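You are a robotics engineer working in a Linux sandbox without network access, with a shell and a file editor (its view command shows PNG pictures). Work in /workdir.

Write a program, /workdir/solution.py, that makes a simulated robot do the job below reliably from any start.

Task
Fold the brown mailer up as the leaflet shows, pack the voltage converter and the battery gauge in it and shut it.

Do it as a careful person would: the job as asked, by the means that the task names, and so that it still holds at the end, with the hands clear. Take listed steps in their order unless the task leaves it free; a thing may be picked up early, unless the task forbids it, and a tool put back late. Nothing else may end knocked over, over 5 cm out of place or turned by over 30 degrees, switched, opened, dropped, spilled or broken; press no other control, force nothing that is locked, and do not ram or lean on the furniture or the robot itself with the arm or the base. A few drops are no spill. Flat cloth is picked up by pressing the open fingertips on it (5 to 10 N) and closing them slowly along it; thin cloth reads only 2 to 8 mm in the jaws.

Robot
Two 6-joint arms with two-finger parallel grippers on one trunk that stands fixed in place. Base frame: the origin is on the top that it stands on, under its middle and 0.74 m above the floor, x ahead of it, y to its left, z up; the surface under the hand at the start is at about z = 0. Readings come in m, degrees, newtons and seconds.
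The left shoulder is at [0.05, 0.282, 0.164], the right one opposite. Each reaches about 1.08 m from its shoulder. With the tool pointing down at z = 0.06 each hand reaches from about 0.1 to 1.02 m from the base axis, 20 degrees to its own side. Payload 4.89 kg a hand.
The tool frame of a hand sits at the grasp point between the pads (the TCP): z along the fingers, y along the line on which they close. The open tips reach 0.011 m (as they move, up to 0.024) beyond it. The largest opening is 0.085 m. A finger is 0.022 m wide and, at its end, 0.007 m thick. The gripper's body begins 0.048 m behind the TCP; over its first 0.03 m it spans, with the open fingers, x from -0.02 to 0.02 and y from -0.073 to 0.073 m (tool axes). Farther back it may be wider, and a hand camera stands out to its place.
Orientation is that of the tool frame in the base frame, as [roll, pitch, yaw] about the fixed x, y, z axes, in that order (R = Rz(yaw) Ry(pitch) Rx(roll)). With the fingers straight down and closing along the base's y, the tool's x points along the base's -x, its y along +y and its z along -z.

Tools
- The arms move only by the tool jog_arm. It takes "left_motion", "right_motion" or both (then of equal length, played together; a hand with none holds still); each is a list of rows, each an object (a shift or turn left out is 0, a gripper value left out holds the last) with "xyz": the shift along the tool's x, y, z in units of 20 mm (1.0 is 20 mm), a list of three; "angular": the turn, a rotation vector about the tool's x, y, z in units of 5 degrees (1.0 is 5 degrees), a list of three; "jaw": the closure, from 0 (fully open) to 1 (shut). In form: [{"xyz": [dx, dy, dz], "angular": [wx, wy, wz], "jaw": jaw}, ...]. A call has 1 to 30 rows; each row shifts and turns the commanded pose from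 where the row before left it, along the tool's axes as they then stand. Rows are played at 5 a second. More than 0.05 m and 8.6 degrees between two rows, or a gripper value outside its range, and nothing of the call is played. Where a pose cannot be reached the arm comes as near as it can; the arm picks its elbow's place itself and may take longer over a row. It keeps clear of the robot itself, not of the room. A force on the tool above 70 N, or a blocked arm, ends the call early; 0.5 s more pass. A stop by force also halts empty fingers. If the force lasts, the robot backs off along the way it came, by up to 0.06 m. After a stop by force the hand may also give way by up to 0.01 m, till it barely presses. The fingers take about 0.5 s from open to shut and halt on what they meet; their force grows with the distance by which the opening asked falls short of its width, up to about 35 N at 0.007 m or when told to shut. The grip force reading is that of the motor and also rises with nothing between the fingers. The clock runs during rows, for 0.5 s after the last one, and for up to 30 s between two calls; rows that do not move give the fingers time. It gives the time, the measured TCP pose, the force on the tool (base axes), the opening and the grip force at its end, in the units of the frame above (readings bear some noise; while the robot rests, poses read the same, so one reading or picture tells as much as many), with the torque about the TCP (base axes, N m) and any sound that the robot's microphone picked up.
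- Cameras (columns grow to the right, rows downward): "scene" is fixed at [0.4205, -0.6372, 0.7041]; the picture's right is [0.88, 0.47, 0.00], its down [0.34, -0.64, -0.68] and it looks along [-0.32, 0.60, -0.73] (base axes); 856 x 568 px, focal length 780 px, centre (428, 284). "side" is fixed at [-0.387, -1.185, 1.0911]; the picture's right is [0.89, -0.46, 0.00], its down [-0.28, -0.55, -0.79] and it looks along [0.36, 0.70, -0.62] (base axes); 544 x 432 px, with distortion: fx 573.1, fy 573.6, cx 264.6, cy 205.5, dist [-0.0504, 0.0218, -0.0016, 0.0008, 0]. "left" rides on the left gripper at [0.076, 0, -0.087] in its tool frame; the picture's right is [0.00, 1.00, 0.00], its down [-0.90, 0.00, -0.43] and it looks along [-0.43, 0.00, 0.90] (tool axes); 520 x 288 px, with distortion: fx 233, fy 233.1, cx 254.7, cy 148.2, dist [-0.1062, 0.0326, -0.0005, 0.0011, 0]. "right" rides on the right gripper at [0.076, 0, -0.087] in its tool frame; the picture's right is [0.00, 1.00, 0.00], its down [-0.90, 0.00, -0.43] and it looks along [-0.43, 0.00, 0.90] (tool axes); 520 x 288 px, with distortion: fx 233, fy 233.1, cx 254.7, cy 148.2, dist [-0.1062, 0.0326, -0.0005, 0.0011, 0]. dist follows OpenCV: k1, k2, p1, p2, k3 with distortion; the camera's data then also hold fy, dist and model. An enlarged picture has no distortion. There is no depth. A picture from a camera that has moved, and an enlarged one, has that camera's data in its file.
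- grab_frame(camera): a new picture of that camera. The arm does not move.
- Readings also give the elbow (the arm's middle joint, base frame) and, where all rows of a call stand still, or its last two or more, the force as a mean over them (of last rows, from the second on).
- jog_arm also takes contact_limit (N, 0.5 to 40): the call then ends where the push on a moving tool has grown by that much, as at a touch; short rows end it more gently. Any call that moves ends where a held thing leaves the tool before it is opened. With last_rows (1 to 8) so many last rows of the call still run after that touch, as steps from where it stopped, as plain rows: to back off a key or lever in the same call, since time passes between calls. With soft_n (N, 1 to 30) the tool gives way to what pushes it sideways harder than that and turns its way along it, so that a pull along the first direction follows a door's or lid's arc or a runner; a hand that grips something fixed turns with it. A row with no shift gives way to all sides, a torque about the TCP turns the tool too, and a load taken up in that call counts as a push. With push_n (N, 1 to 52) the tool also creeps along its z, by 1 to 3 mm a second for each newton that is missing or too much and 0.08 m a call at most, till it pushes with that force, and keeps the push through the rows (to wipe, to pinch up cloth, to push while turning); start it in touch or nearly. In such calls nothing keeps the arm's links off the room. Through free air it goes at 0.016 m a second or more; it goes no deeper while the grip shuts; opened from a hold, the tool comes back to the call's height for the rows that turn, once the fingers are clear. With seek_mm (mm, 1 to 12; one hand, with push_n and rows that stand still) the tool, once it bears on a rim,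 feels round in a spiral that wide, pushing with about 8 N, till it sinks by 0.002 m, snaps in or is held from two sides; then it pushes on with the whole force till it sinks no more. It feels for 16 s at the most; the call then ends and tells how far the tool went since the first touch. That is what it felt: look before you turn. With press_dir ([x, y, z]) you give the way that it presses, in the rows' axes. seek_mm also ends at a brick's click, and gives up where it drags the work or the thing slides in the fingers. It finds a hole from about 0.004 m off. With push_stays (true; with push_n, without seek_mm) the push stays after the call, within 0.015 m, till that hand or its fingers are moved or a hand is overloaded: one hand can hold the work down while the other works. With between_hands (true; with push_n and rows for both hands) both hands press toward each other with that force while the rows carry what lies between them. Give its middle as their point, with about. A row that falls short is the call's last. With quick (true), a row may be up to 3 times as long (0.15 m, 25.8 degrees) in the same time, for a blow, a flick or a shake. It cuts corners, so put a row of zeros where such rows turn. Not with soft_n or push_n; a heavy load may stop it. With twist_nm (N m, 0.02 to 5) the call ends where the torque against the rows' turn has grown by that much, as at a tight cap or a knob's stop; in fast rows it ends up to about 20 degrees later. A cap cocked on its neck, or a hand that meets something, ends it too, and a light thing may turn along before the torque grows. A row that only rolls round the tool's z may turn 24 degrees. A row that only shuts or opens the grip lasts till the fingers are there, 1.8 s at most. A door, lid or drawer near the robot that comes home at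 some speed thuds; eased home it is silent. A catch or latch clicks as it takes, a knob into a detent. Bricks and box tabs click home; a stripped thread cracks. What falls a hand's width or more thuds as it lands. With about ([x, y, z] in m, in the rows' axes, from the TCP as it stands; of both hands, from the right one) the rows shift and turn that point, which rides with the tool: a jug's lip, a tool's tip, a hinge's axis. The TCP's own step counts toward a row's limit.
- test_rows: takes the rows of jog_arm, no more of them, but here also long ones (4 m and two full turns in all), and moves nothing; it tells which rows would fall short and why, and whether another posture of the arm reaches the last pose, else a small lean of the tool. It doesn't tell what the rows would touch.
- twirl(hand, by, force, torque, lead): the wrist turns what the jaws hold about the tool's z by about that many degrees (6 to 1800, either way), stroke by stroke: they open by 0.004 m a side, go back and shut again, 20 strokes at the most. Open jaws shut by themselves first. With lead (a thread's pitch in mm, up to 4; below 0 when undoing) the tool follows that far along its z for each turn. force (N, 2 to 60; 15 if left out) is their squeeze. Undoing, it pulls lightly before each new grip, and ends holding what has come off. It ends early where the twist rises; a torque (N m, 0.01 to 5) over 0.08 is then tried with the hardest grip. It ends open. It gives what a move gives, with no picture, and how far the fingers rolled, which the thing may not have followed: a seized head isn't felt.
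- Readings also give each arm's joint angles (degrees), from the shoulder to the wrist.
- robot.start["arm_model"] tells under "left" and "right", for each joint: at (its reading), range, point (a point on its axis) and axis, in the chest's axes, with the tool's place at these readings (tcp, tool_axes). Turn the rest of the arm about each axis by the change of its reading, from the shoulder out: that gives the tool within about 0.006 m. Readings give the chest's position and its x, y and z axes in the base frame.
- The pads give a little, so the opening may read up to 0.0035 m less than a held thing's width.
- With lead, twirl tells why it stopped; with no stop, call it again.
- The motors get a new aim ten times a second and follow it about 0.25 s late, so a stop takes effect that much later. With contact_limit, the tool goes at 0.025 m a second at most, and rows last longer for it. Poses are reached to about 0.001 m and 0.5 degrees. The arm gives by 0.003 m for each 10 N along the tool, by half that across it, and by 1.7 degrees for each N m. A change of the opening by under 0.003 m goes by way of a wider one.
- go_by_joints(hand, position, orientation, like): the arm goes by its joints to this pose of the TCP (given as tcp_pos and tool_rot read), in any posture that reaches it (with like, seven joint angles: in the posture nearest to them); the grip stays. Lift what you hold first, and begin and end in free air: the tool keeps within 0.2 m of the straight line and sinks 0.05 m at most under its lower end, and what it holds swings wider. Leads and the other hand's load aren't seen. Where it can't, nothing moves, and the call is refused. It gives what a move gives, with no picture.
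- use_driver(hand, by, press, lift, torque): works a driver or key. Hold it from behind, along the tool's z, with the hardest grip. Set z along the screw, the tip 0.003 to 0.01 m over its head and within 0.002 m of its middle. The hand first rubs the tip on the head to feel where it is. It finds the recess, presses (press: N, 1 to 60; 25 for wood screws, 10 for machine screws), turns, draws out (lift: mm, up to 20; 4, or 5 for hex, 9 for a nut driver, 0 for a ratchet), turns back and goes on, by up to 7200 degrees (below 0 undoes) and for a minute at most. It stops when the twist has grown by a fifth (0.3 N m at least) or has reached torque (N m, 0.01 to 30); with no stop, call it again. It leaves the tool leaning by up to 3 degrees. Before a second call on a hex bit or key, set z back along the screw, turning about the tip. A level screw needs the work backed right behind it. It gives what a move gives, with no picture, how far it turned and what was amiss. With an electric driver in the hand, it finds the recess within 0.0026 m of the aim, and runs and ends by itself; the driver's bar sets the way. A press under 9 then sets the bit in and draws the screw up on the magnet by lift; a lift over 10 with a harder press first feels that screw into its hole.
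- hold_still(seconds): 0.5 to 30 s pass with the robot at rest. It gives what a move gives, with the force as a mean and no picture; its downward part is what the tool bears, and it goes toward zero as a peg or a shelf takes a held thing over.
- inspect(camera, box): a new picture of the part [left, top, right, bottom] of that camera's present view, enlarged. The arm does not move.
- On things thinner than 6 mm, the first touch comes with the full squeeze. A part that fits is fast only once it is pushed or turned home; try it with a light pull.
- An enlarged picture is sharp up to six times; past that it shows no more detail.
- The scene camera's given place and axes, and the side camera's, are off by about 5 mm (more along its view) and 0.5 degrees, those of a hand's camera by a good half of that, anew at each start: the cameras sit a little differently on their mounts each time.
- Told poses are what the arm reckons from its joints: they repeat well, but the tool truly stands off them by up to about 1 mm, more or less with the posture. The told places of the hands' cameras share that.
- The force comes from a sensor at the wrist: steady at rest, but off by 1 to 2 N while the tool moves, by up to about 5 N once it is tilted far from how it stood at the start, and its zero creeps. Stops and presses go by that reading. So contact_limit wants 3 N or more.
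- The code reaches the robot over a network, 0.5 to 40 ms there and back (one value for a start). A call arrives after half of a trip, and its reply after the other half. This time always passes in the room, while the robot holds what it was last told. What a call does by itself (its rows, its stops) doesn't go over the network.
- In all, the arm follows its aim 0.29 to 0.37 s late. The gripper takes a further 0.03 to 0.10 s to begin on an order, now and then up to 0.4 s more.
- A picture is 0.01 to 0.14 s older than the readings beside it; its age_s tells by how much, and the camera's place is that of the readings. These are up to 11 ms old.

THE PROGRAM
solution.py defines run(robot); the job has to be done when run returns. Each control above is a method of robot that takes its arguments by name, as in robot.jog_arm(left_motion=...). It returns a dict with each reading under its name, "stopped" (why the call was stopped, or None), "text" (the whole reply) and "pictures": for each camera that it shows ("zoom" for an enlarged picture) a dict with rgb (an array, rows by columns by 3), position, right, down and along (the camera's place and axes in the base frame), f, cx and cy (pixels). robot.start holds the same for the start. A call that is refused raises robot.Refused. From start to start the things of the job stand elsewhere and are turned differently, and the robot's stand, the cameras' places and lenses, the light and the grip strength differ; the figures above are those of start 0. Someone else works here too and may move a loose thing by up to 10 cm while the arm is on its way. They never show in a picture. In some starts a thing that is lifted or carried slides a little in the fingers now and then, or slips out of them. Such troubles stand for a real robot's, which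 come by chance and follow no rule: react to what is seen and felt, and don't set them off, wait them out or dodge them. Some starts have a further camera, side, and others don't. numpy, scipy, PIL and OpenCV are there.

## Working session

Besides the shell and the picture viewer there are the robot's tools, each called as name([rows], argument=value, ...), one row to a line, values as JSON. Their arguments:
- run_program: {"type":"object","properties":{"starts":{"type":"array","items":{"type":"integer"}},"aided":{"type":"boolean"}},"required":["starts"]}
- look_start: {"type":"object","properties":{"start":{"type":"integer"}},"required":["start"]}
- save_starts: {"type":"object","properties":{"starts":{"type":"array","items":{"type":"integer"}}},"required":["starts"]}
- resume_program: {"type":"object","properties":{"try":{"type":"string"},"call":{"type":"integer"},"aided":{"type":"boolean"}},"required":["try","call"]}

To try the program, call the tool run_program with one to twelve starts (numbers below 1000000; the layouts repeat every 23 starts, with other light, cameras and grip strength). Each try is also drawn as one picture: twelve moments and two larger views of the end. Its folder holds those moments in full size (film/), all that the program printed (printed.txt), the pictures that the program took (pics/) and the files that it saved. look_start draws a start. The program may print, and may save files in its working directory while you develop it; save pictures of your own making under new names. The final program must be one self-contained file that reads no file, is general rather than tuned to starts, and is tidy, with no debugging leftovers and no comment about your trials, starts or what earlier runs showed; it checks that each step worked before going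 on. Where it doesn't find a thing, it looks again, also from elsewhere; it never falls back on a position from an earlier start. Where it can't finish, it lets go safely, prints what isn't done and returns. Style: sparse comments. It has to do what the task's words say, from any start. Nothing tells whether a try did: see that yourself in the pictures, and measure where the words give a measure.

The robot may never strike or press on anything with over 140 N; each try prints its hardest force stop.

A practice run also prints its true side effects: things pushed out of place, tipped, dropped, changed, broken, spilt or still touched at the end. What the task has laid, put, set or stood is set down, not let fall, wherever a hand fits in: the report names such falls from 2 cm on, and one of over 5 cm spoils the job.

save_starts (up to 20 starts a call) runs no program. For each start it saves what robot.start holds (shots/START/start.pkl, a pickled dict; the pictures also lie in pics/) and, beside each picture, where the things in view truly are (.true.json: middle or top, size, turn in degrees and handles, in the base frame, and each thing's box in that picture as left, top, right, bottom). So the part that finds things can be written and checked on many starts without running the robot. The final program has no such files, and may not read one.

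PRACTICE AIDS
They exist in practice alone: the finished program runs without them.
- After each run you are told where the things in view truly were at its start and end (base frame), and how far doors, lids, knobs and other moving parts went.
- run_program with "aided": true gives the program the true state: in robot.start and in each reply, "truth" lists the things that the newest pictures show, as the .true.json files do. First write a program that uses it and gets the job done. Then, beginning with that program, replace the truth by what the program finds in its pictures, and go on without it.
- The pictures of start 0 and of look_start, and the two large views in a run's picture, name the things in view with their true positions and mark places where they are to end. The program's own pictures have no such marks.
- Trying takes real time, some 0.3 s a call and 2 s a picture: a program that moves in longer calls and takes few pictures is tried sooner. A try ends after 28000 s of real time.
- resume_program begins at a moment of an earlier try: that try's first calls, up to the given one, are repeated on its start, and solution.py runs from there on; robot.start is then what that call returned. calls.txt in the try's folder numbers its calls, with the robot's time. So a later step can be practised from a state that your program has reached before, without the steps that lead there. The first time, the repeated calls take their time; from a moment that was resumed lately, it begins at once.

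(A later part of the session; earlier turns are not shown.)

```bash
cd /workdir; cat src/50_job.py
```

```text
# ---- the job

MIDDLE = vec(0.2, 0, 0)
SEEN = 0.13  # the least agreement of the pictures with a mailer that is where it is thought to be
STANDS_OUT = 0.4  # the least contrast of a thing with what is round it


def walls(end, *angles):
    return {(name, end): angle for name, angle in zip(WALL, angles)}


class Hands:
    """Looking, and the small moves that all steps share."""

    def __init__(self, robot):
        self.robot, self.rig = robot, Rig(robot)
        self.mounts = {hand: np.zeros(6) for hand in SIDE}
        self.mailer, self.bench, self.fixed, self.things = None, None, NOTHING, {}
        self.load, self.shunned, self.doubted = None, [], None

    def room(self, without=None):
        return np.vstack([self.fixed, *self.rig.barred] + [thing.balls(0.009, 0.011) for thing in self.things.values() if thing is not without])

    def obstacles(self):
        return np.vstack([self.room(), self.mailer.balls() if self.mailer else NOTHING])

    def travel(self, hand, pose):
        self.rig.travel(hand, pose, self.obstacles(), self.load)

    def park(self, hand):
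        if np.linalg.norm(self.rig.aim[hand][0] - REST[hand][0]) > 0.01:
            self.travel(hand, REST[hand])

    def snap(self, hand):
        picture = self.robot.grab_frame(camera=hand)['pictures'][hand]
        return View(hand, picture, np.vstack([POST, ARM_FEET, *(all_balls(h, [self.rig.aim[h]]) for h in SIDE)]), self.mounts)

    def look(self, hand, target, side, tilts, distance=0.36):
        """A picture of a point, from as near to the given side as the hand can get; None if it cannot."""
        hard, bodies = self.obstacles(), self.rig.bodies(OTHER[hand])
        ways = itertools.product((0, 25, -25, 50, -50, 85, -85, 130, -130, 180), tilts)
        for roll, tilt in sorted(ways, key=lambda way: abs(way[0]) + 3 * abs(way[1] - tilts[0])):
            pose = viewpoint(target, distance, turn(Z, roll) @ unit(side), tilt)
            if clearance(hand, [pose], hard, bodies) > 0.02 and self.rig.route(hand, pose, hard, tries=0):
                self.travel(hand, pose)
                return self.snap(hand)
        return None

    def look_round(self, target, side, tilts):
        views = []
        for hand, s in SIDE.items():
            views.append(self.look(hand, target, turn(Z, np.copysign(60, s * side[0])) @ side, tilts))
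            self.park(hand)
        return [view for view in views if view]

    def overview(self):
        views = []
        for hand, s in SIDE.items():
            for x, y, tilt in (0.2, 0.2, 0), (0.24, 0, 0), (0, 0.12, -28):
                pose = viewpoint(vec(x, y * s, 0), 0.47, -X, tilt)
                if self.rig.route(hand, pose, self.obstacles(), tries=0):
                    self.travel(hand, pose)
                    views.append(self.snap(hand))
            self.park(hand)
        return views

    def survey(self):
        paths = {}
        for hand, pose in self.rig.aim.items():
            up = shifted(pose, max(0, 0.34 - pose[0][2]) * Z)
            paths[hand] = through([pose] + around_shoulder(hand, [up] + between(up, REST[hand], 0.03), 0))
        if not self.rig.play(paths):
            raise Trouble('the hands were stopped on their way from the start')
        views = self.overview()
        blank = search_mailer(views, Mailer(*MIDDLE[:2], 0), (0.22, 0.32), np.arange(-180, 180, 2.5))
        views += self.look_round(blank.at(0, 0.04, 0), X, (22, 8, 35))
        self.mailer = refine(views, blank, calibrate=list(SIDE), windows=(5, 4, 3, 2, 2))
        if agreement(views, self.mailer) < SEEN:
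            raise Trouble('the flat mailer is not in sight')
        self.bench = Bench(views)
        self.fixed = np.vstack([self.bench.leaflet_balls(), self.bench.tray.balls(0.006, 0.006, hollow=True) if self.bench.tray else NOTHING])
        self.things = {thing.size: thing for score, thing in self.bench.find_things(views, self.mailer, SIZES) if score > STANDS_OUT}

    def locate(self, scans=()):
        """Finds the mailer anew, and the angles of the creases named in scans."""
        for side in (-self.mailer.v, -self.mailer.v, self.mailer.u, -self.mailer.u, self.mailer.v):
            standing = self.mailer.folds['back'] > 60
            views = self.look_round(self.mailer.at(0, 0.02, 0.05 if standing else 0.02), side, (40, 30, 20, 8) if standing else (30, 20, 8))
            if views:
                found = find_mailer(views, self.mailer, scans)
                if agreement(views, found) < SEEN + 0.03:
                    found = find_mailer(views, found, scans, swing=180)
                if agreement(views, found) >= SEEN:
                    before, self.mailer = self.mailer, found
                    if found.near(before, 0.015, 10):
                        return views
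        raise Trouble('the mailer is not in sight')

    def approach(self, hand, pose, follower=None):
        """Goes to a pose over the mailer and makes sure that it still lies there.

        The other hand goes ahead to its own pose if it could not get past afterwards."""
        if follower and not self.rig.route(OTHER[hand], follower, self.obstacles(), tries=0, bodies=bulk(hand, [pose])):
            self.travel(OTHER[hand], follower)
        self.travel(hand, pose)
        self.confirm(hand)

    def confirm(self, hand):
        if self.doubted and self.doubted.near(self.mailer, 0.004, 2):
            self.doubted = None
            return
        views = [self.snap(hand)]
        found = find_mailer(views, self.mailer)
        if agreement(views, found) < 0.6 * SEEN or not found.near(self.mailer, 0.006, 4):
            self.doubted = self.mailer
            raise Trouble('the mailer does not lie where it was')

    def touch_down(self, hand, path):
        self.rig.move(hand, path[1])
        if not self.rig.touch(hand, -0.016 * Z):
            raise Trouble('nothing under the hand that should press on the mailer')

    def hold_down(self, hand, path, force, follower):
        self.approach(hand, path[0], follower)
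        self.touch_down(hand, path)
        self.rig.press(hand, force)

    def pinch(self, hand, path):
        self.rig.move(hand, path[1], step=0.006, contact_limit=12)
        self.rig.grip(hand, 1)
        if not 0.001 < self.rig.opening(hand) < 0.006:
            raise Trouble('the fingers did not close on the card')

    def draw_back(self, hand, distance=0.055):
        """Lets go of what the hand pinches or presses on."""
        rig = self.rig
        if rig.aim[hand][2] > 0.9 and rig.opening(hand) > 0.001:
            rig.grip(hand, jaw_for(0.03))
        rig.move(hand, shifted(rig.aim[hand], -distance * rig.aim[hand][1][:, 2]), step=0.02)
        rig.resync(hand)

    def clear_off(self):
        """Takes both hands away from the mailer."""
        for hand in SIDE:
            if gap(hand_balls([self.rig.aim[hand]]), self.obstacles()) < 0.008:
                self.draw_back(hand)
        for hand in sorted(SIDE, key=lambda h: not self.rig.route(h, REST[h], self.obstacles(), tries=0)):
            self.park(hand)

    def arrange(self, make_works):
        """Slides the mailer to where one of the works can be done: (work, leading hand, paths)."""
        for need in (GOOD - 0.003, FAIR, FAIR, FAIR, 0):
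            works, room = list(make_works(self.mailer)), self.room()
            best = not any(self.mailer.near(place, 0.03, 20) for place in self.shunned) and best_work(works, self.mailer, room, self.bench, 0, 0.02)
            if best and best[0] >= min(need, best[1].most - 0.002):
                break
            move = find_place(works, self.mailer, room, self.bench, best[0] + 0.002 if best else FAIR, self.shunned)
            if not move:
                break
            self.slide(*move)
            best = None
        if not best:
            raise Trouble('the hands find no room to work')
        return best[1:]

    def slide(self, place, hand, path):
        self.approach(hand, path[0])
        if pinchable(self.mailer):
            self.pinch(hand, path)
            self.mailer = place
            self.rig.move(hand, *path[2:], step=0.015, swing=4, carrying=True)
        else:
            self.touch_down(hand, path)
            self.mailer = place
            level = [shifted(pose, self.rig.aim[hand][0] - path[2][0]) for pose in sampled(path[2:], 13)]
            self.rig.play({hand: (level[:1] * 5 + level[1:])[:30]}, carrying=True, push_n=18, press_dir=(path[2][1].T @ -Z).tolist())
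            self.rig.resync(hand)
        self.draw_back(hand)
        self.locate()


class Job(Hands):
    def __init__(self, robot):
        super().__init__(robot)
        self.packed, self.counted, self.seated = {}, False, False

    def angle(self, name):
        return self.mailer.folds[name]

    def open_ends(self):
        return [end for end in (1, -1) if self.angle(('outer', end)) < 80]

    def expect(self, folds):
        self.mailer = self.mailer.folded(folds)

    def settled_force(self, hand, path):
        self.rig.play({hand: path + path[-1:] * 2})
        return self.rig.force(hand)

    def pry_front(self):
        """Raises the flat front wall by rubbing a fingertip up its edge, pressed toward the crease."""
        _, hand, (press, (pose, *_)) = self.arrange(pry_works)
        rig, out, R = self.rig, -self.mailer.v, pose[1]
        hinge = self.mailer.at(self.mailer.local(pose[0])[0], -HINGE_V, CARD / 2)
        self.hold_down(OTHER[hand], press, 32, pose)
        self.travel(hand, pose)
        ground = rig.aim[hand][0][2] - reach_of(1) if rig.touch(hand, -0.012 * Z, step=0.0015) else 0
        if rig.force(OTHER[hand])[2] < 20:
            rig.press(OTHER[hand], 32)
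        zero = self.settled_force(hand, [(vec(*pose[0][:2], ground + 0.0008 + reach_of(1)), R, 1)])
        if not rig.touch(hand, -0.016 * out, step=0.001):
            raise Trouble("the finger did not meet the front wall's edge")
        tip = rig.aim[hand][0] + R @ tip_corner(R, 1, -out) - hinge
        radius, low = tip @ out, np.degrees(np.arctan2(tip[2], tip @ out))
        force, done = self.settled_force(hand, [rig.aim[hand]]) - zero, 0
        for angle in (0, 0, 8, 16, 26, 38, 50):
            radius -= np.clip((12.5 - force @ (cos(done) * out + sin(done) * Z)) / 3500, -0.002, 0.003)
            arc = [tip_at(hinge + radius * (cos(a) * out + sin(a) * Z), R, -out) for a in np.linspace(done, angle, 4) + low]
            force, done = self.settled_force(hand, arc) - zero, angle
            if angle and np.linalg.norm(force) < 3:
                raise Trouble("the finger lost the front wall's edge")
        rig.move(hand, shifted(rig.aim[hand], 0.028 * out), step=0.005)
        self.expect({'front': 17})

    def fold_front(self):
        _, hand, (press, stroke) = self.arrange(front_works)
        self.hold_down(OTHER[hand], press, 32, stroke[0])
        self.travel(hand, stroke[0])
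        self.rig.move(hand, *stroke, step=0.01)
        self.expect({'front': 77})
        self.rig.wait(10)
        self.rig.move(hand, *stroke[:9:-1], shifted(stroke[9], -0.02 * self.mailer.v))

    def crease_back(self):
        """With the back wall held down, lifts the floor by the front wall, so that the lid then stands off the table."""
        _, hand, (swing, press) = self.arrange(crease_works)
        self.approach(hand, swing[0], press[0])
        self.pinch(hand, swing)
        self.travel(OTHER[hand], press[0])
        self.touch_down(OTHER[hand], press)
        self.rig.press(OTHER[hand], 25)
        self.rig.move(hand, *swing[2:], step=0.01, swing=4)
        self.rig.wait(2)
        self.rig.move(hand, *swing[:5:-1], step=0.01, swing=4)
        self.expect(tipped(21))

    def fold_back(self):
        _, hand, (stroke, press) = self.arrange(back_works)
        self.hold_down(OTHER[hand], press, 35, stroke[0])
        self.expect({'floor': 0})
        self.travel(hand, stroke[0])
        self.rig.move(hand, *stroke[:7], step=0.012)
        self.rig.move(hand, *stroke[7:37], step=0.02)
        self.expect({'back': 94, 'front': 69, ('back ear', 1): -33, ('back ear', -1): -33})
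        self.rig.move(hand, *stroke[37:46], step=0.004)
        self.rig.wait(20)
        self.rig.move(hand, *stroke[46:])

    def sweep(self, hand, panel, path, rest):
        self.travel(hand, path[0])
        self.rig.move(hand, *path[:-9], step=0.01)
        self.expect({panel: rest})
        self.rig.wait(4)
        self.rig.move(hand, *path[-9:])

    def hold_front(self, hand, path):
        self.approach(hand, path[0])
        self.pinch(hand, path)
        self.rig.move(hand, path[3])
        self.expect({'front': 89, 'back': min(91, self.angle('back'))})

    def close_end(self):
        """Folds both ears in, rolls the end panel over them and presses its tab home."""
        work, hand, (hold, roll, *sweeps, flap, seat) = self.arrange(lambda mailer: end_works(mailer, self.open_ends()))
        rig, helper, end = self.rig, OTHER[hand], work.end
        ears = loose_ears(self.mailer, end)
        self.hold_front(helper, hold)
        for ear, path in zip(ears, sweeps):
            self.sweep(hand, ear, path, 88)
        # Leaning outward, the back wall would lift its ear into the rolled wall's way; leaning inward, its wing.
        self.travel(hand, flap[0])
        self.pinch(hand, flap)
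        self.expect({'back': 87.5})
        self.draw_back(hand)
        view = ears and self.look(hand, self.mailer.at(end * EAR_U, 0, 0.04), -self.mailer.v, (22, 8, 35), 0.3)
        if view:
            seen = fit_mailer([view], self.mailer, [scan(ear, -40, 110, 5) for ear in ears])
            self.expect({ear: seen.folds[ear] for ear in ears})
        if any(self.angle(ear) < 68 for ear in ears):
            raise Trouble('an ear is not folded in')
        self.travel(hand, roll[0])
        clicks = rig.clicks
        rig.move(helper, hold[4], swing=3)
        rig.move(hand, roll[1], step=0.015)
        rig.move(helper, hold[3], swing=2)
        rig.move(hand, *roll[1:], step=0.008)
        self.expect(walls(end, 51, 35, 71))
        locked = any(self.lock_tab(hand, roll[-4:], clicks) for _ in range(2))
        self.draw_back(hand, 0.06)
        if not locked:
            raise Trouble("the wall's tab did not click home")
        self.expect({**walls(end, 90, 85, 95), ('front ear', end): 90, ('back ear', end): 90})
        self.travel(hand, seat[0])
        rig.move(hand, seat[1])
        rig.touch(hand, -0.014 * Z, force=12, step=0.001)
        self.draw_back(hand, 0.03)

    def lock_tab(self, hand, closing, clicks):
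        """Strokes down the rolled wall with a light squeeze, which draws the inner wall's tab into its slot."""
        rig = self.rig
        if rig.aim[hand][0][2] < closing[-1][0][2] - 0.002:
            rig.grip(hand, closing[0][2])
            rig.move(hand, *closing, step=0.008)
        rig.grip(hand, jaw_for(0.0055), 3)
        for _ in range(8):
            if rig.clicks == clicks and rig.force(hand)[2] < 42:
                rig.play({hand: [shifted(rig.aim[hand], -0.003 * Z)] * 2})
        rig.move(hand, shifted(rig.aim[hand], (rig.measured(hand)[0][2] - rig.aim[hand][0][2]) * Z), step=0.003)
        return rig.clicks > clicks

    def end_scans(self):
        scans = []
        for end in self.open_ends():
            curls = itertools.product(range(0, 61, 10), ((0, 0), (15, 25), (35, 71)))
            scans.append([walls(end, outer, *curl) for outer, curl in curls] + [walls(end, 90, 85, 95)])
            scans += [scan((name, end), -40, 110, 5) for name in ('front ear', 'back ear')]
        return scans

    def bend_wing(self):
        ends = [end for end in (1, -1) if self.angle(('wing', end)) < 87]
        work, hand, (hold, path) = self.arrange(lambda mailer: wing_works(mailer, ends))
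        self.hold_front(OTHER[hand], hold)
        self.sweep(hand, ('wing', work.end), path, 93)

    def bend_flap(self):
        _, hand, (hold, path) = self.arrange(flap_works)
        self.hold_front(OTHER[hand], hold)
        self.travel(hand, path[0])
        self.pinch(hand, path)
        self.rig.move(hand, *path[2:])
        self.expect({'back': 89, 'flap': 39})
        self.rig.wait(3)
        self.rig.move(hand, *path[-2:-10:-1])
        self.draw_back(hand)

    def tucked(self):
        return self.angle('lid') > 66 and self.angle('flap') > 76

    def shut_lid(self):
        return self.seat_lid() if self.tucked() else self.tuck_lid()

    def tuck_lid(self):
        self.seated = False
        _, hand, (press, stroke, *_) = self.arrange(shut_works)
        self.hold_down(OTHER[hand], press, 30, stroke[0])
        self.travel(hand, stroke[0])
        for first in range(0, len(stroke), 4):
            if not self.rig.go(hand, *stroke[first:first + 4], step=0.005, contact_limit=25):
                self.rig.move(hand, *stroke[first::-1])
                raise Trouble('the lid jams')
        self.expect({'lid': 89, 'flap': 90})
        self.rig.touch(hand, -0.012 * Z, force=12)
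        self.rig.wait(4)

    def seat_lid(self):
        """The flap holds only against an upright front wall: squares that, presses the lid home and feels whether it stays."""
        _, hand, (hold, square, press) = self.arrange(seat_works)
        rig = self.rig
        self.hold_down(OTHER[hand], hold, 30, square[0])
        self.travel(hand, square[0])
        rig.move(hand, square[1])
        rig.touch(hand, square[2][0] - square[1][0], force=6, step=0.0015)
        rig.move(hand, square[0])
        self.travel(hand, press[0])
        rig.go(hand, shifted(press[2], -0.012 * Z), step=0.003, contact_limit=12)
        rig.wait(6)
        rig.move(hand, press[0], step=0.01)
        rig.wait(6)
        free, close = [self.settled_force(hand, between(rig.aim[hand], shifted(press[2], z * Z), 0.005))[2] for z in (0.025, 0.002)]
        self.seated = close - free < 1

    def grips_on(self, thing, hard, enough, slants=(0,)):
        """(room, hand, grip) of each grip on a block that has enough room."""
        grips = itertools.product(SIDE, thing_grips(thing, slants))
        rated = [(clearance(hand, grip, hard, PARKED[OTHER[hand]], enough=enough), hand, grip) for hand, grip in grips]
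        return [entry for entry in rated if entry[0] >= enough]

    def transfer(self, thing, spots, height):
        """The roomiest way to take a block to one of the spots: (hand, grip, spot)."""
        others = np.vstack([self.room(thing), self.mailer.balls()])
        hard = others[others[:, 2] > 0.004] - GIVE
        for enough, slants, tries in (FAIR, (0,), 0), (FAIR, (10, -10), 0), (0.001, (0, 10, -10), TRIES):
            ways = []
            for room, hand, grip in self.grips_on(thing, hard, enough, slants):
                rooms = [min(room, 0.015, clearance(hand, set_down(grip[1], thing, spot, height), hard, PARKED[OTHER[hand]], enough=enough)) for spot in spots]
                ways += [(rooms[k], hand, grip, spots[k]) for k in np.argsort(np.negative(rooms), kind='stable')[:2] if rooms[k] >= enough]
            for _, hand, grip, spot in sorted(ways, key=lambda way: -way[0])[:12 if tries else None]:
                if (self.rig.route(hand, grip[0], self.obstacles(), tries=tries)
                        and self.rig.route(hand, set_down(grip[1], thing, spot, height)[0], others, thing.load(grip[1]), tries, grip[0])):
                    return hand, grip, spot
        raise Cramped('no hand can take the thing there')

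    def carry_thing(self, thing, spots, height):
        """Takes a block to the best of the spots and returns that spot."""
        rig = self.rig
        hand, grip, spot = self.transfer(thing, spots, height)
        self.travel(hand, grip[0])
        self.check_thing(hand, thing)
        held = self.grasp(hand, thing, grip[1])
        self.load = thing.load(held)
        over, down = [(*pose[:2], 1.0) for pose in set_down(held, thing, spot, height)]
        try:
            rig.move(hand, (*grip[0][:2], 1.0), step=0.02, carrying=True)
            self.travel(hand, over)
            if self.in_mailer(spot):
                self.confirm(hand)
            if rig.go(hand, shifted(down, 0.012 * Z), step=0.005, contact_limit=6, carrying=True):
                rig.touch(hand, -0.02 * Z, force=4, step=0.0015)
            if rig.opening(hand) < 0.01:
                raise Trouble('the thing slipped from the fingers')
            if rig.aim[hand][0][2] > down[0][2] + 0.028:
                raise Trouble('the thing met something on its way down')
        except Trouble:
            if rig.opening(hand) > 0.01:
                rig.move(hand, shifted(rig.aim[hand], 0.03 * Z), carrying=True)
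                self.travel(hand, (*grip[0][:2], 1.0))
                rig.touch(hand, held[0] - grip[0][0] - 0.008 * Z, force=4, step=0.003)
            raise
        finally:
            rig.grip(hand, jaw_for(rig.opening(hand) + 0.009))
            self.load = None
            rig.move(hand, shifted(rig.aim[hand], max(0, over[0][2] - rig.aim[hand][0][2]) * Z), step=0.02)
        return spot

    def check_thing(self, hand, thing):
        """Makes sure from close by that a block still lies where it did, unless it has only just been found."""
        counted, self.counted = self.counted, False
        (score, seen), = self.bench.find_things([self.snap(hand)], self.mailer, [thing.size], thing.centre, (0.06, 0.06), 0.001)
        self.note_thing(thing, seen, score)
        shift = abs((seen.centre - thing.centre) @ turn(Z, thing.yaw))
        if not counted and (score < STANDS_OUT or shift[0] > 0.01 or shift[1] > 0.005 or abs(wrap(seen.yaw - thing.yaw, 180)) > 12):
            del self.things[thing.size]
            raise Trouble('a thing does not lie where it was')

    def grasp(self, hand, thing, pose):
        rig = self.rig
        del self.things[thing.size]
        rig.move(hand, shifted(pose, 0.022 * Z), step=0.005, contact_limit=10)
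        if rig.touch(hand, -0.022 * Z, force=5):
            if rig.aim[hand][0][2] > pose[0][2] + 0.008:
                rig.move(hand, shifted(pose, 0.06 * Z))
                raise Trouble('a finger came down on the thing')
            rig.move(hand, shifted(rig.aim[hand], 0.002 * Z))
        held = rig.aim[hand]
        rig.grip(hand, 1)
        if not 0.012 < rig.opening(hand) < 0.045:
            rig.grip(hand, pose[2])
            rig.move(hand, shifted(pose, 0.06 * Z))
            raise Trouble('the fingers did not close on the thing')
        return held

    def note_thing(self, thing, seen, score):
        pass

    def in_mailer(self, thing):
        u, v, _ = self.mailer.local(thing.centre)
        return not self.open_ends() and abs(u) < HINGE_U and abs(v) < HINGE_V

    def take_stock(self):
        """Searches for the things that are not accounted for; packed holds how far along the mailer those in it lie."""
        def near():
            return self.look_round(self.mailer.at(0, 0, 0.01), -self.mailer.v, (8, 0, 22))

        views = []
        for search in (near, self.overview):
            if len(self.things) + len(self.packed) == 2:
                return
            views += search()
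            for score, thing in self.bench.find_things(views, self.mailer, SIZES):
                if score > STANDS_OUT and thing.size not in (*self.things, *self.packed):
                    if self.in_mailer(thing):
                        self.packed[thing.size] = self.mailer.local(thing.centre)[0]
                    elif search is not near:
                        self.things[thing.size], self.counted = thing, True
        if len(self.things) + len(self.packed) < 2:
            raise Trouble('the converter or the gauge is not in sight')

    def in_the_way(self):
        card, tray = self.mailer.balls(), self.bench.tray
        return [thing for thing in self.things.values() if not (tray and tray.covers(thing.centre))
                and (np.linalg.norm(thing.centre - MIDDLE) < 0.215 or gap(thing.balls(0.009, 0.009), card) < 0.025)]

    def clear_place(self):
        self.take_stock()
        if self.in_the_way():
            self.put_aside(self.in_the_way()[0])

    def put_aside(self, thing):
        others = np.vstack([self.room(thing), self.mailer.balls(), POST, ARM_FEET])
        grid = itertools.product(np.arange(0.1, 0.36, 0.02), np.sign(thing.centre[1]) * np.arange(0.2, 0.37, 0.02), range(0, 360, 45))
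        spots = [Block((x, y), yaw, thing.length, thing.width) for x, y, yaw in grid if self.bench.holds(vec(x, y), 0.05)]
        spots = [spot for spot in spots if np.linalg.norm(spot.centre - MIDDLE) > 0.23 and gap(spot.balls(0.009, 0.009, 0.02), others) > 0.02]
        spots.sort(key=lambda spot: np.linalg.norm(spot.centre - vec(0.27, np.sign(spot.centre[1]) * 0.3, 0)))
        self.things[thing.size] = self.carry_thing(thing, spots[:40], 0.04)

    def pack(self):
        self.take_stock()
        if not self.things:
            return
        thing, ends = self.things[max(self.things)], [-np.copysign(1, u) for u in self.packed.values()] or [1, -1]
        grips = [(hand, grip) for _, hand, grip in self.grips_on(thing, self.room(thing) - GIVE, GOOD) if self.rig.route(hand, grip[0], self.obstacles(), tries=0)]

        def works(mailer):
            card = mailer.balls(without=['floor'])
            for hand, grip in grips:
                step = Step(True, [set_down(grip[1], thing, slot, 0.08) for slot in slots(mailer, thing, ends)], card)
                if max(step.rooms) >= FAIR:
                    yield Work(mailer, 0, [step], apart=(card, all_balls(hand, grip)), hands=[hand])

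        if not any(works(self.mailer)):
            return self.put_aside(thing)
        self.arrange(works)
        self.carry_thing(thing, slots(self.mailer, thing, ends), 0.08)

    def steps(self):
        """In order: what is to be done, how, whether it is done, and the creases to read afterwards."""
        wings = ('wing', 1), ('wing', -1)
        backs = [tipped(angle) for angle in np.arange(0, 40, 1.5)] + [{'back': angle, 'floor': 0} for angle in np.arange(26, 106, 2)]
        lids = [{'lid': angle, 'flap': flap} for angle in range(0, 90, 4) for flap in (40, 65)]
        lids += [{'lid': angle, 'flap': 180 - angle} for angle in range(68, 94, 2)]
        return [('clearing the work place', self.clear_place, lambda: len(self.things) == 2 and not self.in_the_way(), None),
                ('prying up the front wall', self.pry_front, lambda: self.angle('front') > 12, lambda: [scan('front', 0, 40, 3)]),
                ('folding the front wall', self.fold_front, lambda: self.angle('front') > 62, lambda: [scan('front', 0, 100, 4)]),
                ('creasing the back wall', self.crease_back, lambda: self.angle('back') > 10, lambda: [backs]),
                ('folding the back wall', self.fold_back, lambda: self.angle('back') > 82, lambda: [backs]),
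                ('rolling the ends', self.close_end, lambda: not self.open_ends(), self.end_scans),
                ('packing', self.pack, lambda: len(self.packed) == 2, list),
                ('bending the wings', self.bend_wing, lambda: min(map(self.angle, wings)) > 86, lambda: [scan(wing, 0, 110, 4) for wing in wings]),
                ('bending the tuck flap', self.bend_flap, lambda: self.angle('flap') > 25, lambda: [scan('flap', -24, 70, 4)]),
                ('shutting the lid', self.shut_lid, lambda: self.seated and self.tucked() and self.angle('lid') > 84, lambda: [lids])]

    def do(self, name, step, done, scans):
        self.shunned, self.rig.barred = [], []
        for _ in range(8):
            if done():
                return
            failed = False
            try:
                step()
            except Trouble as trouble:
                print(f'{name}: {trouble}')
                self.shunned += [self.mailer] * isinstance(trouble, Cramped)
                failed = True
            self.clear_off()
            if scans or failed:
                self.locate(scans() if scans else ())
        if not done():
            raise Trouble(f'{name} did not work')


def run(robot):
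    job = Job(robot)
    steps = job.steps()
    try:
        job.survey()
        while steps:
            job.do(*steps[0])
            del steps[0]
        print('The mailer is folded, packed and shut.')
    except (Trouble, robot.Refused) as trouble:
        print(f"Stopped, since {trouble}. Not done: {', '.join(step[0] for step in steps)}.")
        with contextlib.suppress(Trouble, robot.Refused):
            job.clear_off()
```

```bash
cd /workdir; cat src/45_plan.py
```

```text
# ---- planning: which hand works where, and where the mailer has to lie for it

GOOD, FAIR = 0.012, 0.003  # room that is sought, and room that will do
ROUND = 400  # places that are tried in one round of the search
GIVE = vec(0, 0, 0, 0.009)  # card yields, so a hand may come that much nearer to it
WALL = ('outer', 'top', 'inner')
REST = {hand: (vec(0.46, 0.47 * s, 0.38), upright(-X), 0.0) for hand, s in SIDE.items()}
PARKED = {hand: bulk(hand, [pose]) for hand, pose in REST.items()}
SHOULDERS = np.array([(0.06 + 0.158 * cos(a), s * (0.42 + 0.158 * sin(a)), 0.164, 0.06) for s in (1, -1) for a in range(-134, -60, 10)])
STAND = np.vstack([POST, ARM_FEET, SHOULDERS, *(all_balls(hand, [pose]) for hand, pose in REST.items())])


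def placed(balls, source, target):
    return np.column_stack([source.local(balls[:, :3]) @ target.R.T + target.centre, balls[:, 3]])


class Step:
    """The ways, in order of liking, to do a part of some work with the leading or the helping hand."""

    def __init__(self, leading, paths, card, moved=NOTHING):
        self.leading, self.paths = leading, list(paths)
        self.tall = np.vstack([card[card[:, 2] > 0.1] - GIVE / 2, moved[moved[:, 2] > 0.2]])
        self.rooms = [gap(hand_balls(sampled(path))[:, PADS:], card - GIVE) for path in self.paths]

    def ways(self, leader, source, place, room, space, enough):
        """(room, path, the balls that the arm sweeps) of each way that has enough room with the mailer at a place."""
        hand, hard = leader if self.leading else OTHER[leader], np.vstack([room, placed(self.tall, source, place)])
        for path, inherent in zip(self.paths, self.rooms):
            if inherent >= enough:
                poses = [carried(pose, source, place) for pose in sampled(path)]
                free = min(inherent, clearance(hand, poses, hard, PARKED[OTHER[hand]], enough=enough))
                if free >= enough and len(space):
                    free = min(free, gap(arm_balls(hand, poses)[0], space))
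                if free >= enough:
                    yield free, path, bulk(hand, sampled(poses, 6))


class Work:
    """Steps of both hands; space is where the card moves, bearing what needs the table under it, apart two sets of balls
    (one of the mailer, one fixed) that must not meet."""

    def __init__(self, mailer, end, steps, space=NOTHING, bearing=(), apart=(NOTHING, NOTHING), hands=tuple(SIDE)):
        self.mailer, self.end, self.steps, self.space, self.apart, self.hands = mailer, end, steps, space, apart, hands
        self.bearing = np.array([(*point, 0) for point in (*(mailer.at(*corner * (0.66, 0.42, 0)) for corner in PANELS['floor'][3]), *bearing)])
        self.most = min(max(step.rooms) for step in steps)

    def choose(self, hand, place, room, bench, enough, cap):
        """The least room and a path for each step, with the mailer at this place; None if there is less than enough."""
        space = placed(self.space, self.mailer, place)
        limit = min(cap, gap(space, np.vstack([room, POST, ARM_FEET])), gap(placed(self.apart[0], self.mailer, place), self.apart[1]))
        if limit < enough or not bench.holds(placed(self.bearing, self.mailer, place), 0.012):
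            return None
        ways, best = [], None
        for step in self.steps:
            ways.append(list(step.ways(hand, self.mailer, place, room, space[space[:, 2] > 0.09], enough)))
            if not ways[-1]:
                return None
        for least, first, bodies in ways[0]:
            least, paths = min(least, limit), [first]
            for others in ways[1:]:
                most, chosen = enough - 0.001, None
                for free, path, balls in others:
                    if least >= enough and most < cap and free > most + 0.001:
                        free = min(free, gap(balls, bodies))
                        most, chosen = (free, path) if free > most + 0.001 else (most, chosen)
                least, paths = min(least, most), paths + [chosen]
            if least >= enough:
                best, enough = (least, paths), least + 0.001
        return best


def moving(mailer, panel, angles):
    """The balls of the card that rises off the table as a crease takes these angles."""
    balls = np.vstack([mailer.folded({panel: angle}).balls() for angle in angles])
    return balls[balls[:, 2] > 0.008]


def swaying(mailer):
    """The card with its back wall at either end of the range in which it stands."""
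    return np.vstack([mailer.folded({'back': angle}).balls() for angle in (86, 93)])


def tipped(back):
    """With its back wall only a little up, the mailer rests on its lid."""
    return {'back': back, 'floor': -back}


def holding(mailer, end, leans=(25, 15, 8, 0), tilt=0):
    """The helping hand pinches the front wall, sets it upright and may tilt the mailer about its own end."""
    paths, pivot, card = [], mailer.at(end * HINGE_U, 0, 0), mailer.balls(without=['front'])
    for path in front_grips(mailer, end, leans):
        erect = swung(path[-1], mailer.at(0, -HINGE_V, CARD / 2), mailer.u, mailer.folds['front'] - 89)
        paths.append(path + [erect, swung(erect, pivot, end * mailer.v, tilt)])
    tilted = np.column_stack([(card[:, :3] - pivot) @ turn(end * mailer.v, tilt).T + pivot, card[:, 3]])
    return Step(False, paths, card, tilted)


def pry_works(mailer):
    """The wall is pried up in line with the hand that holds the floor down, else the blank would turn about that hand."""
    swing, card = moving(mailer, 'front', (25, 50)), mailer.balls(without=['front'])
    for u in (0.03, -0.03, 0.06, -0.06):
        spots = [mailer.at(u, v, CARD) for v in (0.02, 0)]
        yield Work(mailer, 0, [Step(False, press_paths(spots, mailer.v), card), Step(True, pry_paths(mailer, u), card)], swing, spots)


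def front_works(mailer):
    swing, card = moving(mailer, 'front', (30, 60, 90, 135)), mailer.balls(without=['front'])
    for end in (1, -1):
        spots = [mailer.at(end * u, 0.02, CARD) for u in (-0.03, 0.03, 0.065)]
        steps = Step(False, press_paths(spots, mailer.v), np.vstack([card, swing])), Step(True, front_paths(mailer, end), card)
        yield Work(mailer, end, steps, swing)


def crease_works(mailer):
    pivot, angles = mailer.at(0, HINGE_V, CARD / 2), np.arange(5, 56, 5) + mailer.folds['floor']
    tilted = np.vstack([mailer.folded(tipped(a)).balls() for a in (20, 40, 55)])
    for end in (1, -1):
        swings = [path + [swung(path[-1], pivot, -mailer.u, max(0, a)) for a in angles] for path in front_grips(mailer, end, (0, 15, 28))]
        spots = [mailer.at(-end * u, 0.09, CARD) for u in (0.07, 0.04)]
        steps = Step(True, swings, mailer.balls(without=['front'])), Step(False, press_paths(spots, -end * mailer.u), tilted)
        yield Work(mailer, end, steps, tilted[tilted[:, 2] > 0.008], spots)


def back_works(mailer):
    height, mailer = 0.03 - 0.07 * sin(mailer.folds['floor']), mailer.folded({'floor': 0})
    swing = moving(mailer, 'back', (mailer.folds['back'], 30, 50, 70, 90, 105, 120, 135, 148))
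    lid = ['back', 'lid', 'flap', *itertools.product(('wing', 'back ear'), (1, -1))]
    for end, u in itertools.product((1, -1), (0.15, 0.18)):
        spot = mailer.at(-end * u, 0, CARD)
        steps = Step(True, back_paths(mailer, end), mailer.balls(without=lid)), Step(False, press_paths([spot], -end * mailer.u, height), swing)
        yield Work(mailer, end, steps, swing, [spot], (swaying(mailer), STAND))


def loose_ears(mailer, end):
    return [(name, end) for name in ('back ear', 'front ear') if mailer.folds[name, end] < 75]


def end_works(mailer, ends):
    for end in ends:
        ears, wall = [('back ear', end), ('front ear', end)], [(name, end) for name in WALL]
        erect, sweeps = mailer.folded({'front': 89, 'back': min(91, mailer.folds['back'])}), []
        for ear in loose_ears(mailer, end):
            sweeps.append(Step(True, sweep_paths(erect, ear, 160 if ear[0] == 'back ear' else 150), erect.balls(without=[ear])))
            erect = erect.folded({ear: 90})
        rolled = erect.folded(dict.fromkeys(wall, 90))
        steps = [holding(mailer, -end, (15, 25, 8, 0), 12 * (mailer.folds['outer', end] < 8)),
                 Step(True, roll_paths(erect, end), erect.balls(without=ears + wall)), *sweeps,
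                 Step(True, flap_paths(erect, end, 87.5, [0]), erect.balls(without=['flap'])),
                 Step(True, top_paths(rolled, end, 0.0815, -0.005, (0, 10), (10, 20)), rolled.balls())]
        yield Work(mailer, end, steps, moving(mailer, ('outer', end), (15, 45, 70, 90)), [mailer.at(-end * HINGE_U, 0, 0), mailer.at(end * 0.06, 0, 0)])


def wing_works(mailer, ends):
    for end in ends:
        wing = 'wing', end
        yield Work(mailer, end, [holding(mailer, -end), Step(True, sweep_paths(mailer, wing, 168), mailer.balls(without=[wing]))])


def flap_works(mailer):
    for end in (1, -1):
        yield Work(mailer, end, [holding(mailer, -end), Step(True, flap_paths(mailer, end, 90, range(0, 81, 5)), mailer.balls(without=['flap']))])


def shut_works(mailer):
    swing = moving(mailer.folded({'flap': 100}), 'lid', (0, 25, 50, 75))
    for end, seating in zip((1, -1), seat_works(mailer.folded({'lid': 90, 'flap': 90}))):
        steps = [Step(False, top_paths(mailer, -end, 0.0895, 0, (25, 15), (0, 15, 25)), swing),
                 Step(True, shut_paths(mailer, end), mailer.balls(without=['lid', 'flap', ('wing', 1), ('wing', -1)])), *seating.steps[1:]]
        yield Work(mailer, end, steps, bearing=[mailer.at(-end * 0.0895, 0, 0)])


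def seat_works(mailer):
    card = mailer.balls()
    for end in (1, -1):
        presses = press_paths([mailer.at(end * 0.02, -0.025, 0.063)], end * mailer.u, 0.045)
        steps = Step(False, top_paths(mailer, -end, 0.0895, 0, (25, 15), (0, 15, 25)), card), Step(True, square_paths(mailer, end), card), Step(True, presses, card)
        yield Work(mailer, end, steps, bearing=[mailer.at(-end * 0.0895, 0, 0)])


def best_work(works, place, room, bench, enough, cap):
    """(room, work, leading hand, paths) with the most room, or None."""
    best = None
    for work in works:
        for hand in work.hands:
            found = work.choose(hand, place, room, bench, enough, cap)
            if found:
                best, enough = (found[0], work, hand, found[1]), found[0] + 0.001
                if found[0] >= cap:
                    return best
    return best


def room_map(mailer, fixed, xs, ys, yaws):
    """The room round the card for each turn and place of a grid."""
    cell, card = (xs[1] - xs[0]) / 4, mailer.local((swaying(mailer) if mailer.folds['back'] > 60 else mailer.balls())[:, :3])
    gx, gy, gz = np.arange(xs[0] - 0.3, xs[-1] + 0.3, cell), np.arange(ys[0] - 0.3, ys[-1] + 0.3, cell), np.arange(0, card[:, 2].max() + 0.01, 0.01)
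    field = np.full((len(gz), len(gx), len(gy)), AMPLE, 'f4')
    for *middle, radius in fixed:
        i, j, k = [slice(*np.searchsorted(axis, (c - radius - AMPLE, c + radius + AMPLE))) for axis, c in zip((gx, gy, gz), middle)]
        distance = np.sqrt((gx[i, None] - middle[0]) ** 2 + (gy[j] - middle[1]) ** 2 + (gz[k, None, None] - middle[2]) ** 2)
        field[k, i, j] = np.minimum(field[k, i, j], distance - radius - CARD / 2)
    cells = [np.rint((card @ turn(Z, yaw).T + (0.3, 0.3, 0)) / (cell, cell, 0.01)).astype(int) for yaw in yaws]
    return np.array([np.min([field[k, i::4, j::4][:len(xs), :len(ys)] for i, j, k in points], 0) for points in cells])


def ways_from(mailer, bench, room):
    """Ways (lists of places) on which the mailer can slide to free places on the table; in rounds, each with the shortest first."""
    xs, ys = [c + 0.01 * np.arange(int((low - c) * 100) - 1, int((high - c) * 100) + 2)
              for c, low, high in zip(mailer.centre, np.minimum(mailer.centre[:2], (0.06, -0.24)), np.maximum(mailer.centre[:2], (0.38, 0.24)))]
    # A hand that only presses on the flat blank cannot turn it.
    yaws = mailer.yaw + (np.arange(-180, 181, 5) if mailer.folds['front'] > 45 else np.zeros(1))
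    rooms = room_map(mailer, np.vstack([room, STAND]), xs, ys, yaws)
    balance = mailer.local(mailer.balls()[:, :3].mean(0))
    for (k, yaw), (i, x) in itertools.product(enumerate(yaws), enumerate(xs)):
        if not bench.holds(turn(Z, yaw) @ balance + x * X, 0.028):
            rooms[k, i] = -1
    rooms = np.pad(rooms, 1, constant_values=-1)
    start = len(yaws) // 2 + 1, abs(xs - mailer.centre[0]).argmin() + 1, abs(ys - mailer.centre[1]).argmin() + 1
    moves = [(move, np.linalg.norm(move)) for move in itertools.product((-1, 0, 1), repeat=3) if any(move)]
    queue, came = [(0, start, None)], {}
    while queue:
        cost, cell, before = heapq.heappop(queue)
        if cell not in came:
            came[cell] = before
            for (k, i, j), length in moves:
                near = cell[0] + k, cell[1] + i, cell[2] + j
                # Card that starts against something may only move away from it.
                if near not in came and rooms[near] > max(-0.5, min(0.004, max(rooms[cell] - 0.001, rooms[start] - 0.002))):
                    heapq.heappush(queue, (cost + length * (1 + 300 * max(0, GOOD - rooms[near])), near, cell))
    goals = [cell for cell in came if cell != start and rooms[cell] > min(0.007, rooms[start] - 0.001)]
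    rounds = len(goals) // ROUND + 1
    for cell in itertools.chain(*(goals[first::rounds] for first in range(min(rounds, 8)))):
        way = []
        while cell:
            way.append(mailer.moved(xs[cell[1] - 1], ys[cell[2] - 1], yaws[cell[0] - 1]))
            cell = came[cell]
        yield way[::-1]


def slide_path(way, room, hops=3):
    """The first stretch of a way that one grip can do, if new grips can do the rest: (place, hand, path) or None."""
    mailer, best = way[0], (1, None, None)
    card = mailer.balls(without=['front', 'floor']) - GIVE
    card = card[card[:, 2] > 0.008] if pinchable(mailer) else NOTHING

    def free(hand, grip, place):
        poses = [carried(pose, mailer, place) for pose in grip[:2]]
        return (clearance(hand, poses, room, PARKED[OTHER[hand]], enough=0.006) >= 0.006
                and gap(all_balls(hand, poses), placed(card, mailer, place)) > GOOD)

    for grip, hand in itertools.product(sliding_grips(mailer), SIDE):
        count = next((n for n, place in enumerate(way) if not free(hand, grip, place)), len(way))
        best = max(best, (count, hand, grip), key=lambda b: b[0])
        if count == len(way):
            break
    count, hand, grip = best
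    if grip and (count == len(way) or hops > 1 and slide_path(way[count - 1:], room, hops - 1)):
        return way[count - 1], hand, grip + [carried(grip[-1], mailer, place) for place in way[1:count]]
    return None


def find_place(works, mailer, room, bench, enough, shunned):
    """A slide toward the nearest place with good room for one of the works, else toward the best; or None."""
    best = None
    for count, way in enumerate(ways_from(mailer, bench, room)):
        if best and count >= ROUND and enough > 0.007:
            break
        found = not any(way[-1].near(other, 0.03, 20) for other in shunned) and best_work(works, way[-1], room, bench, enough, GOOD)
        slide = found and slide_path(way, room)
        if slide:
            best, enough = slide, found[0] + 0.001
            if found[0] >= min(GOOD, found[1].most) - 0.001:
                break
    return best
```

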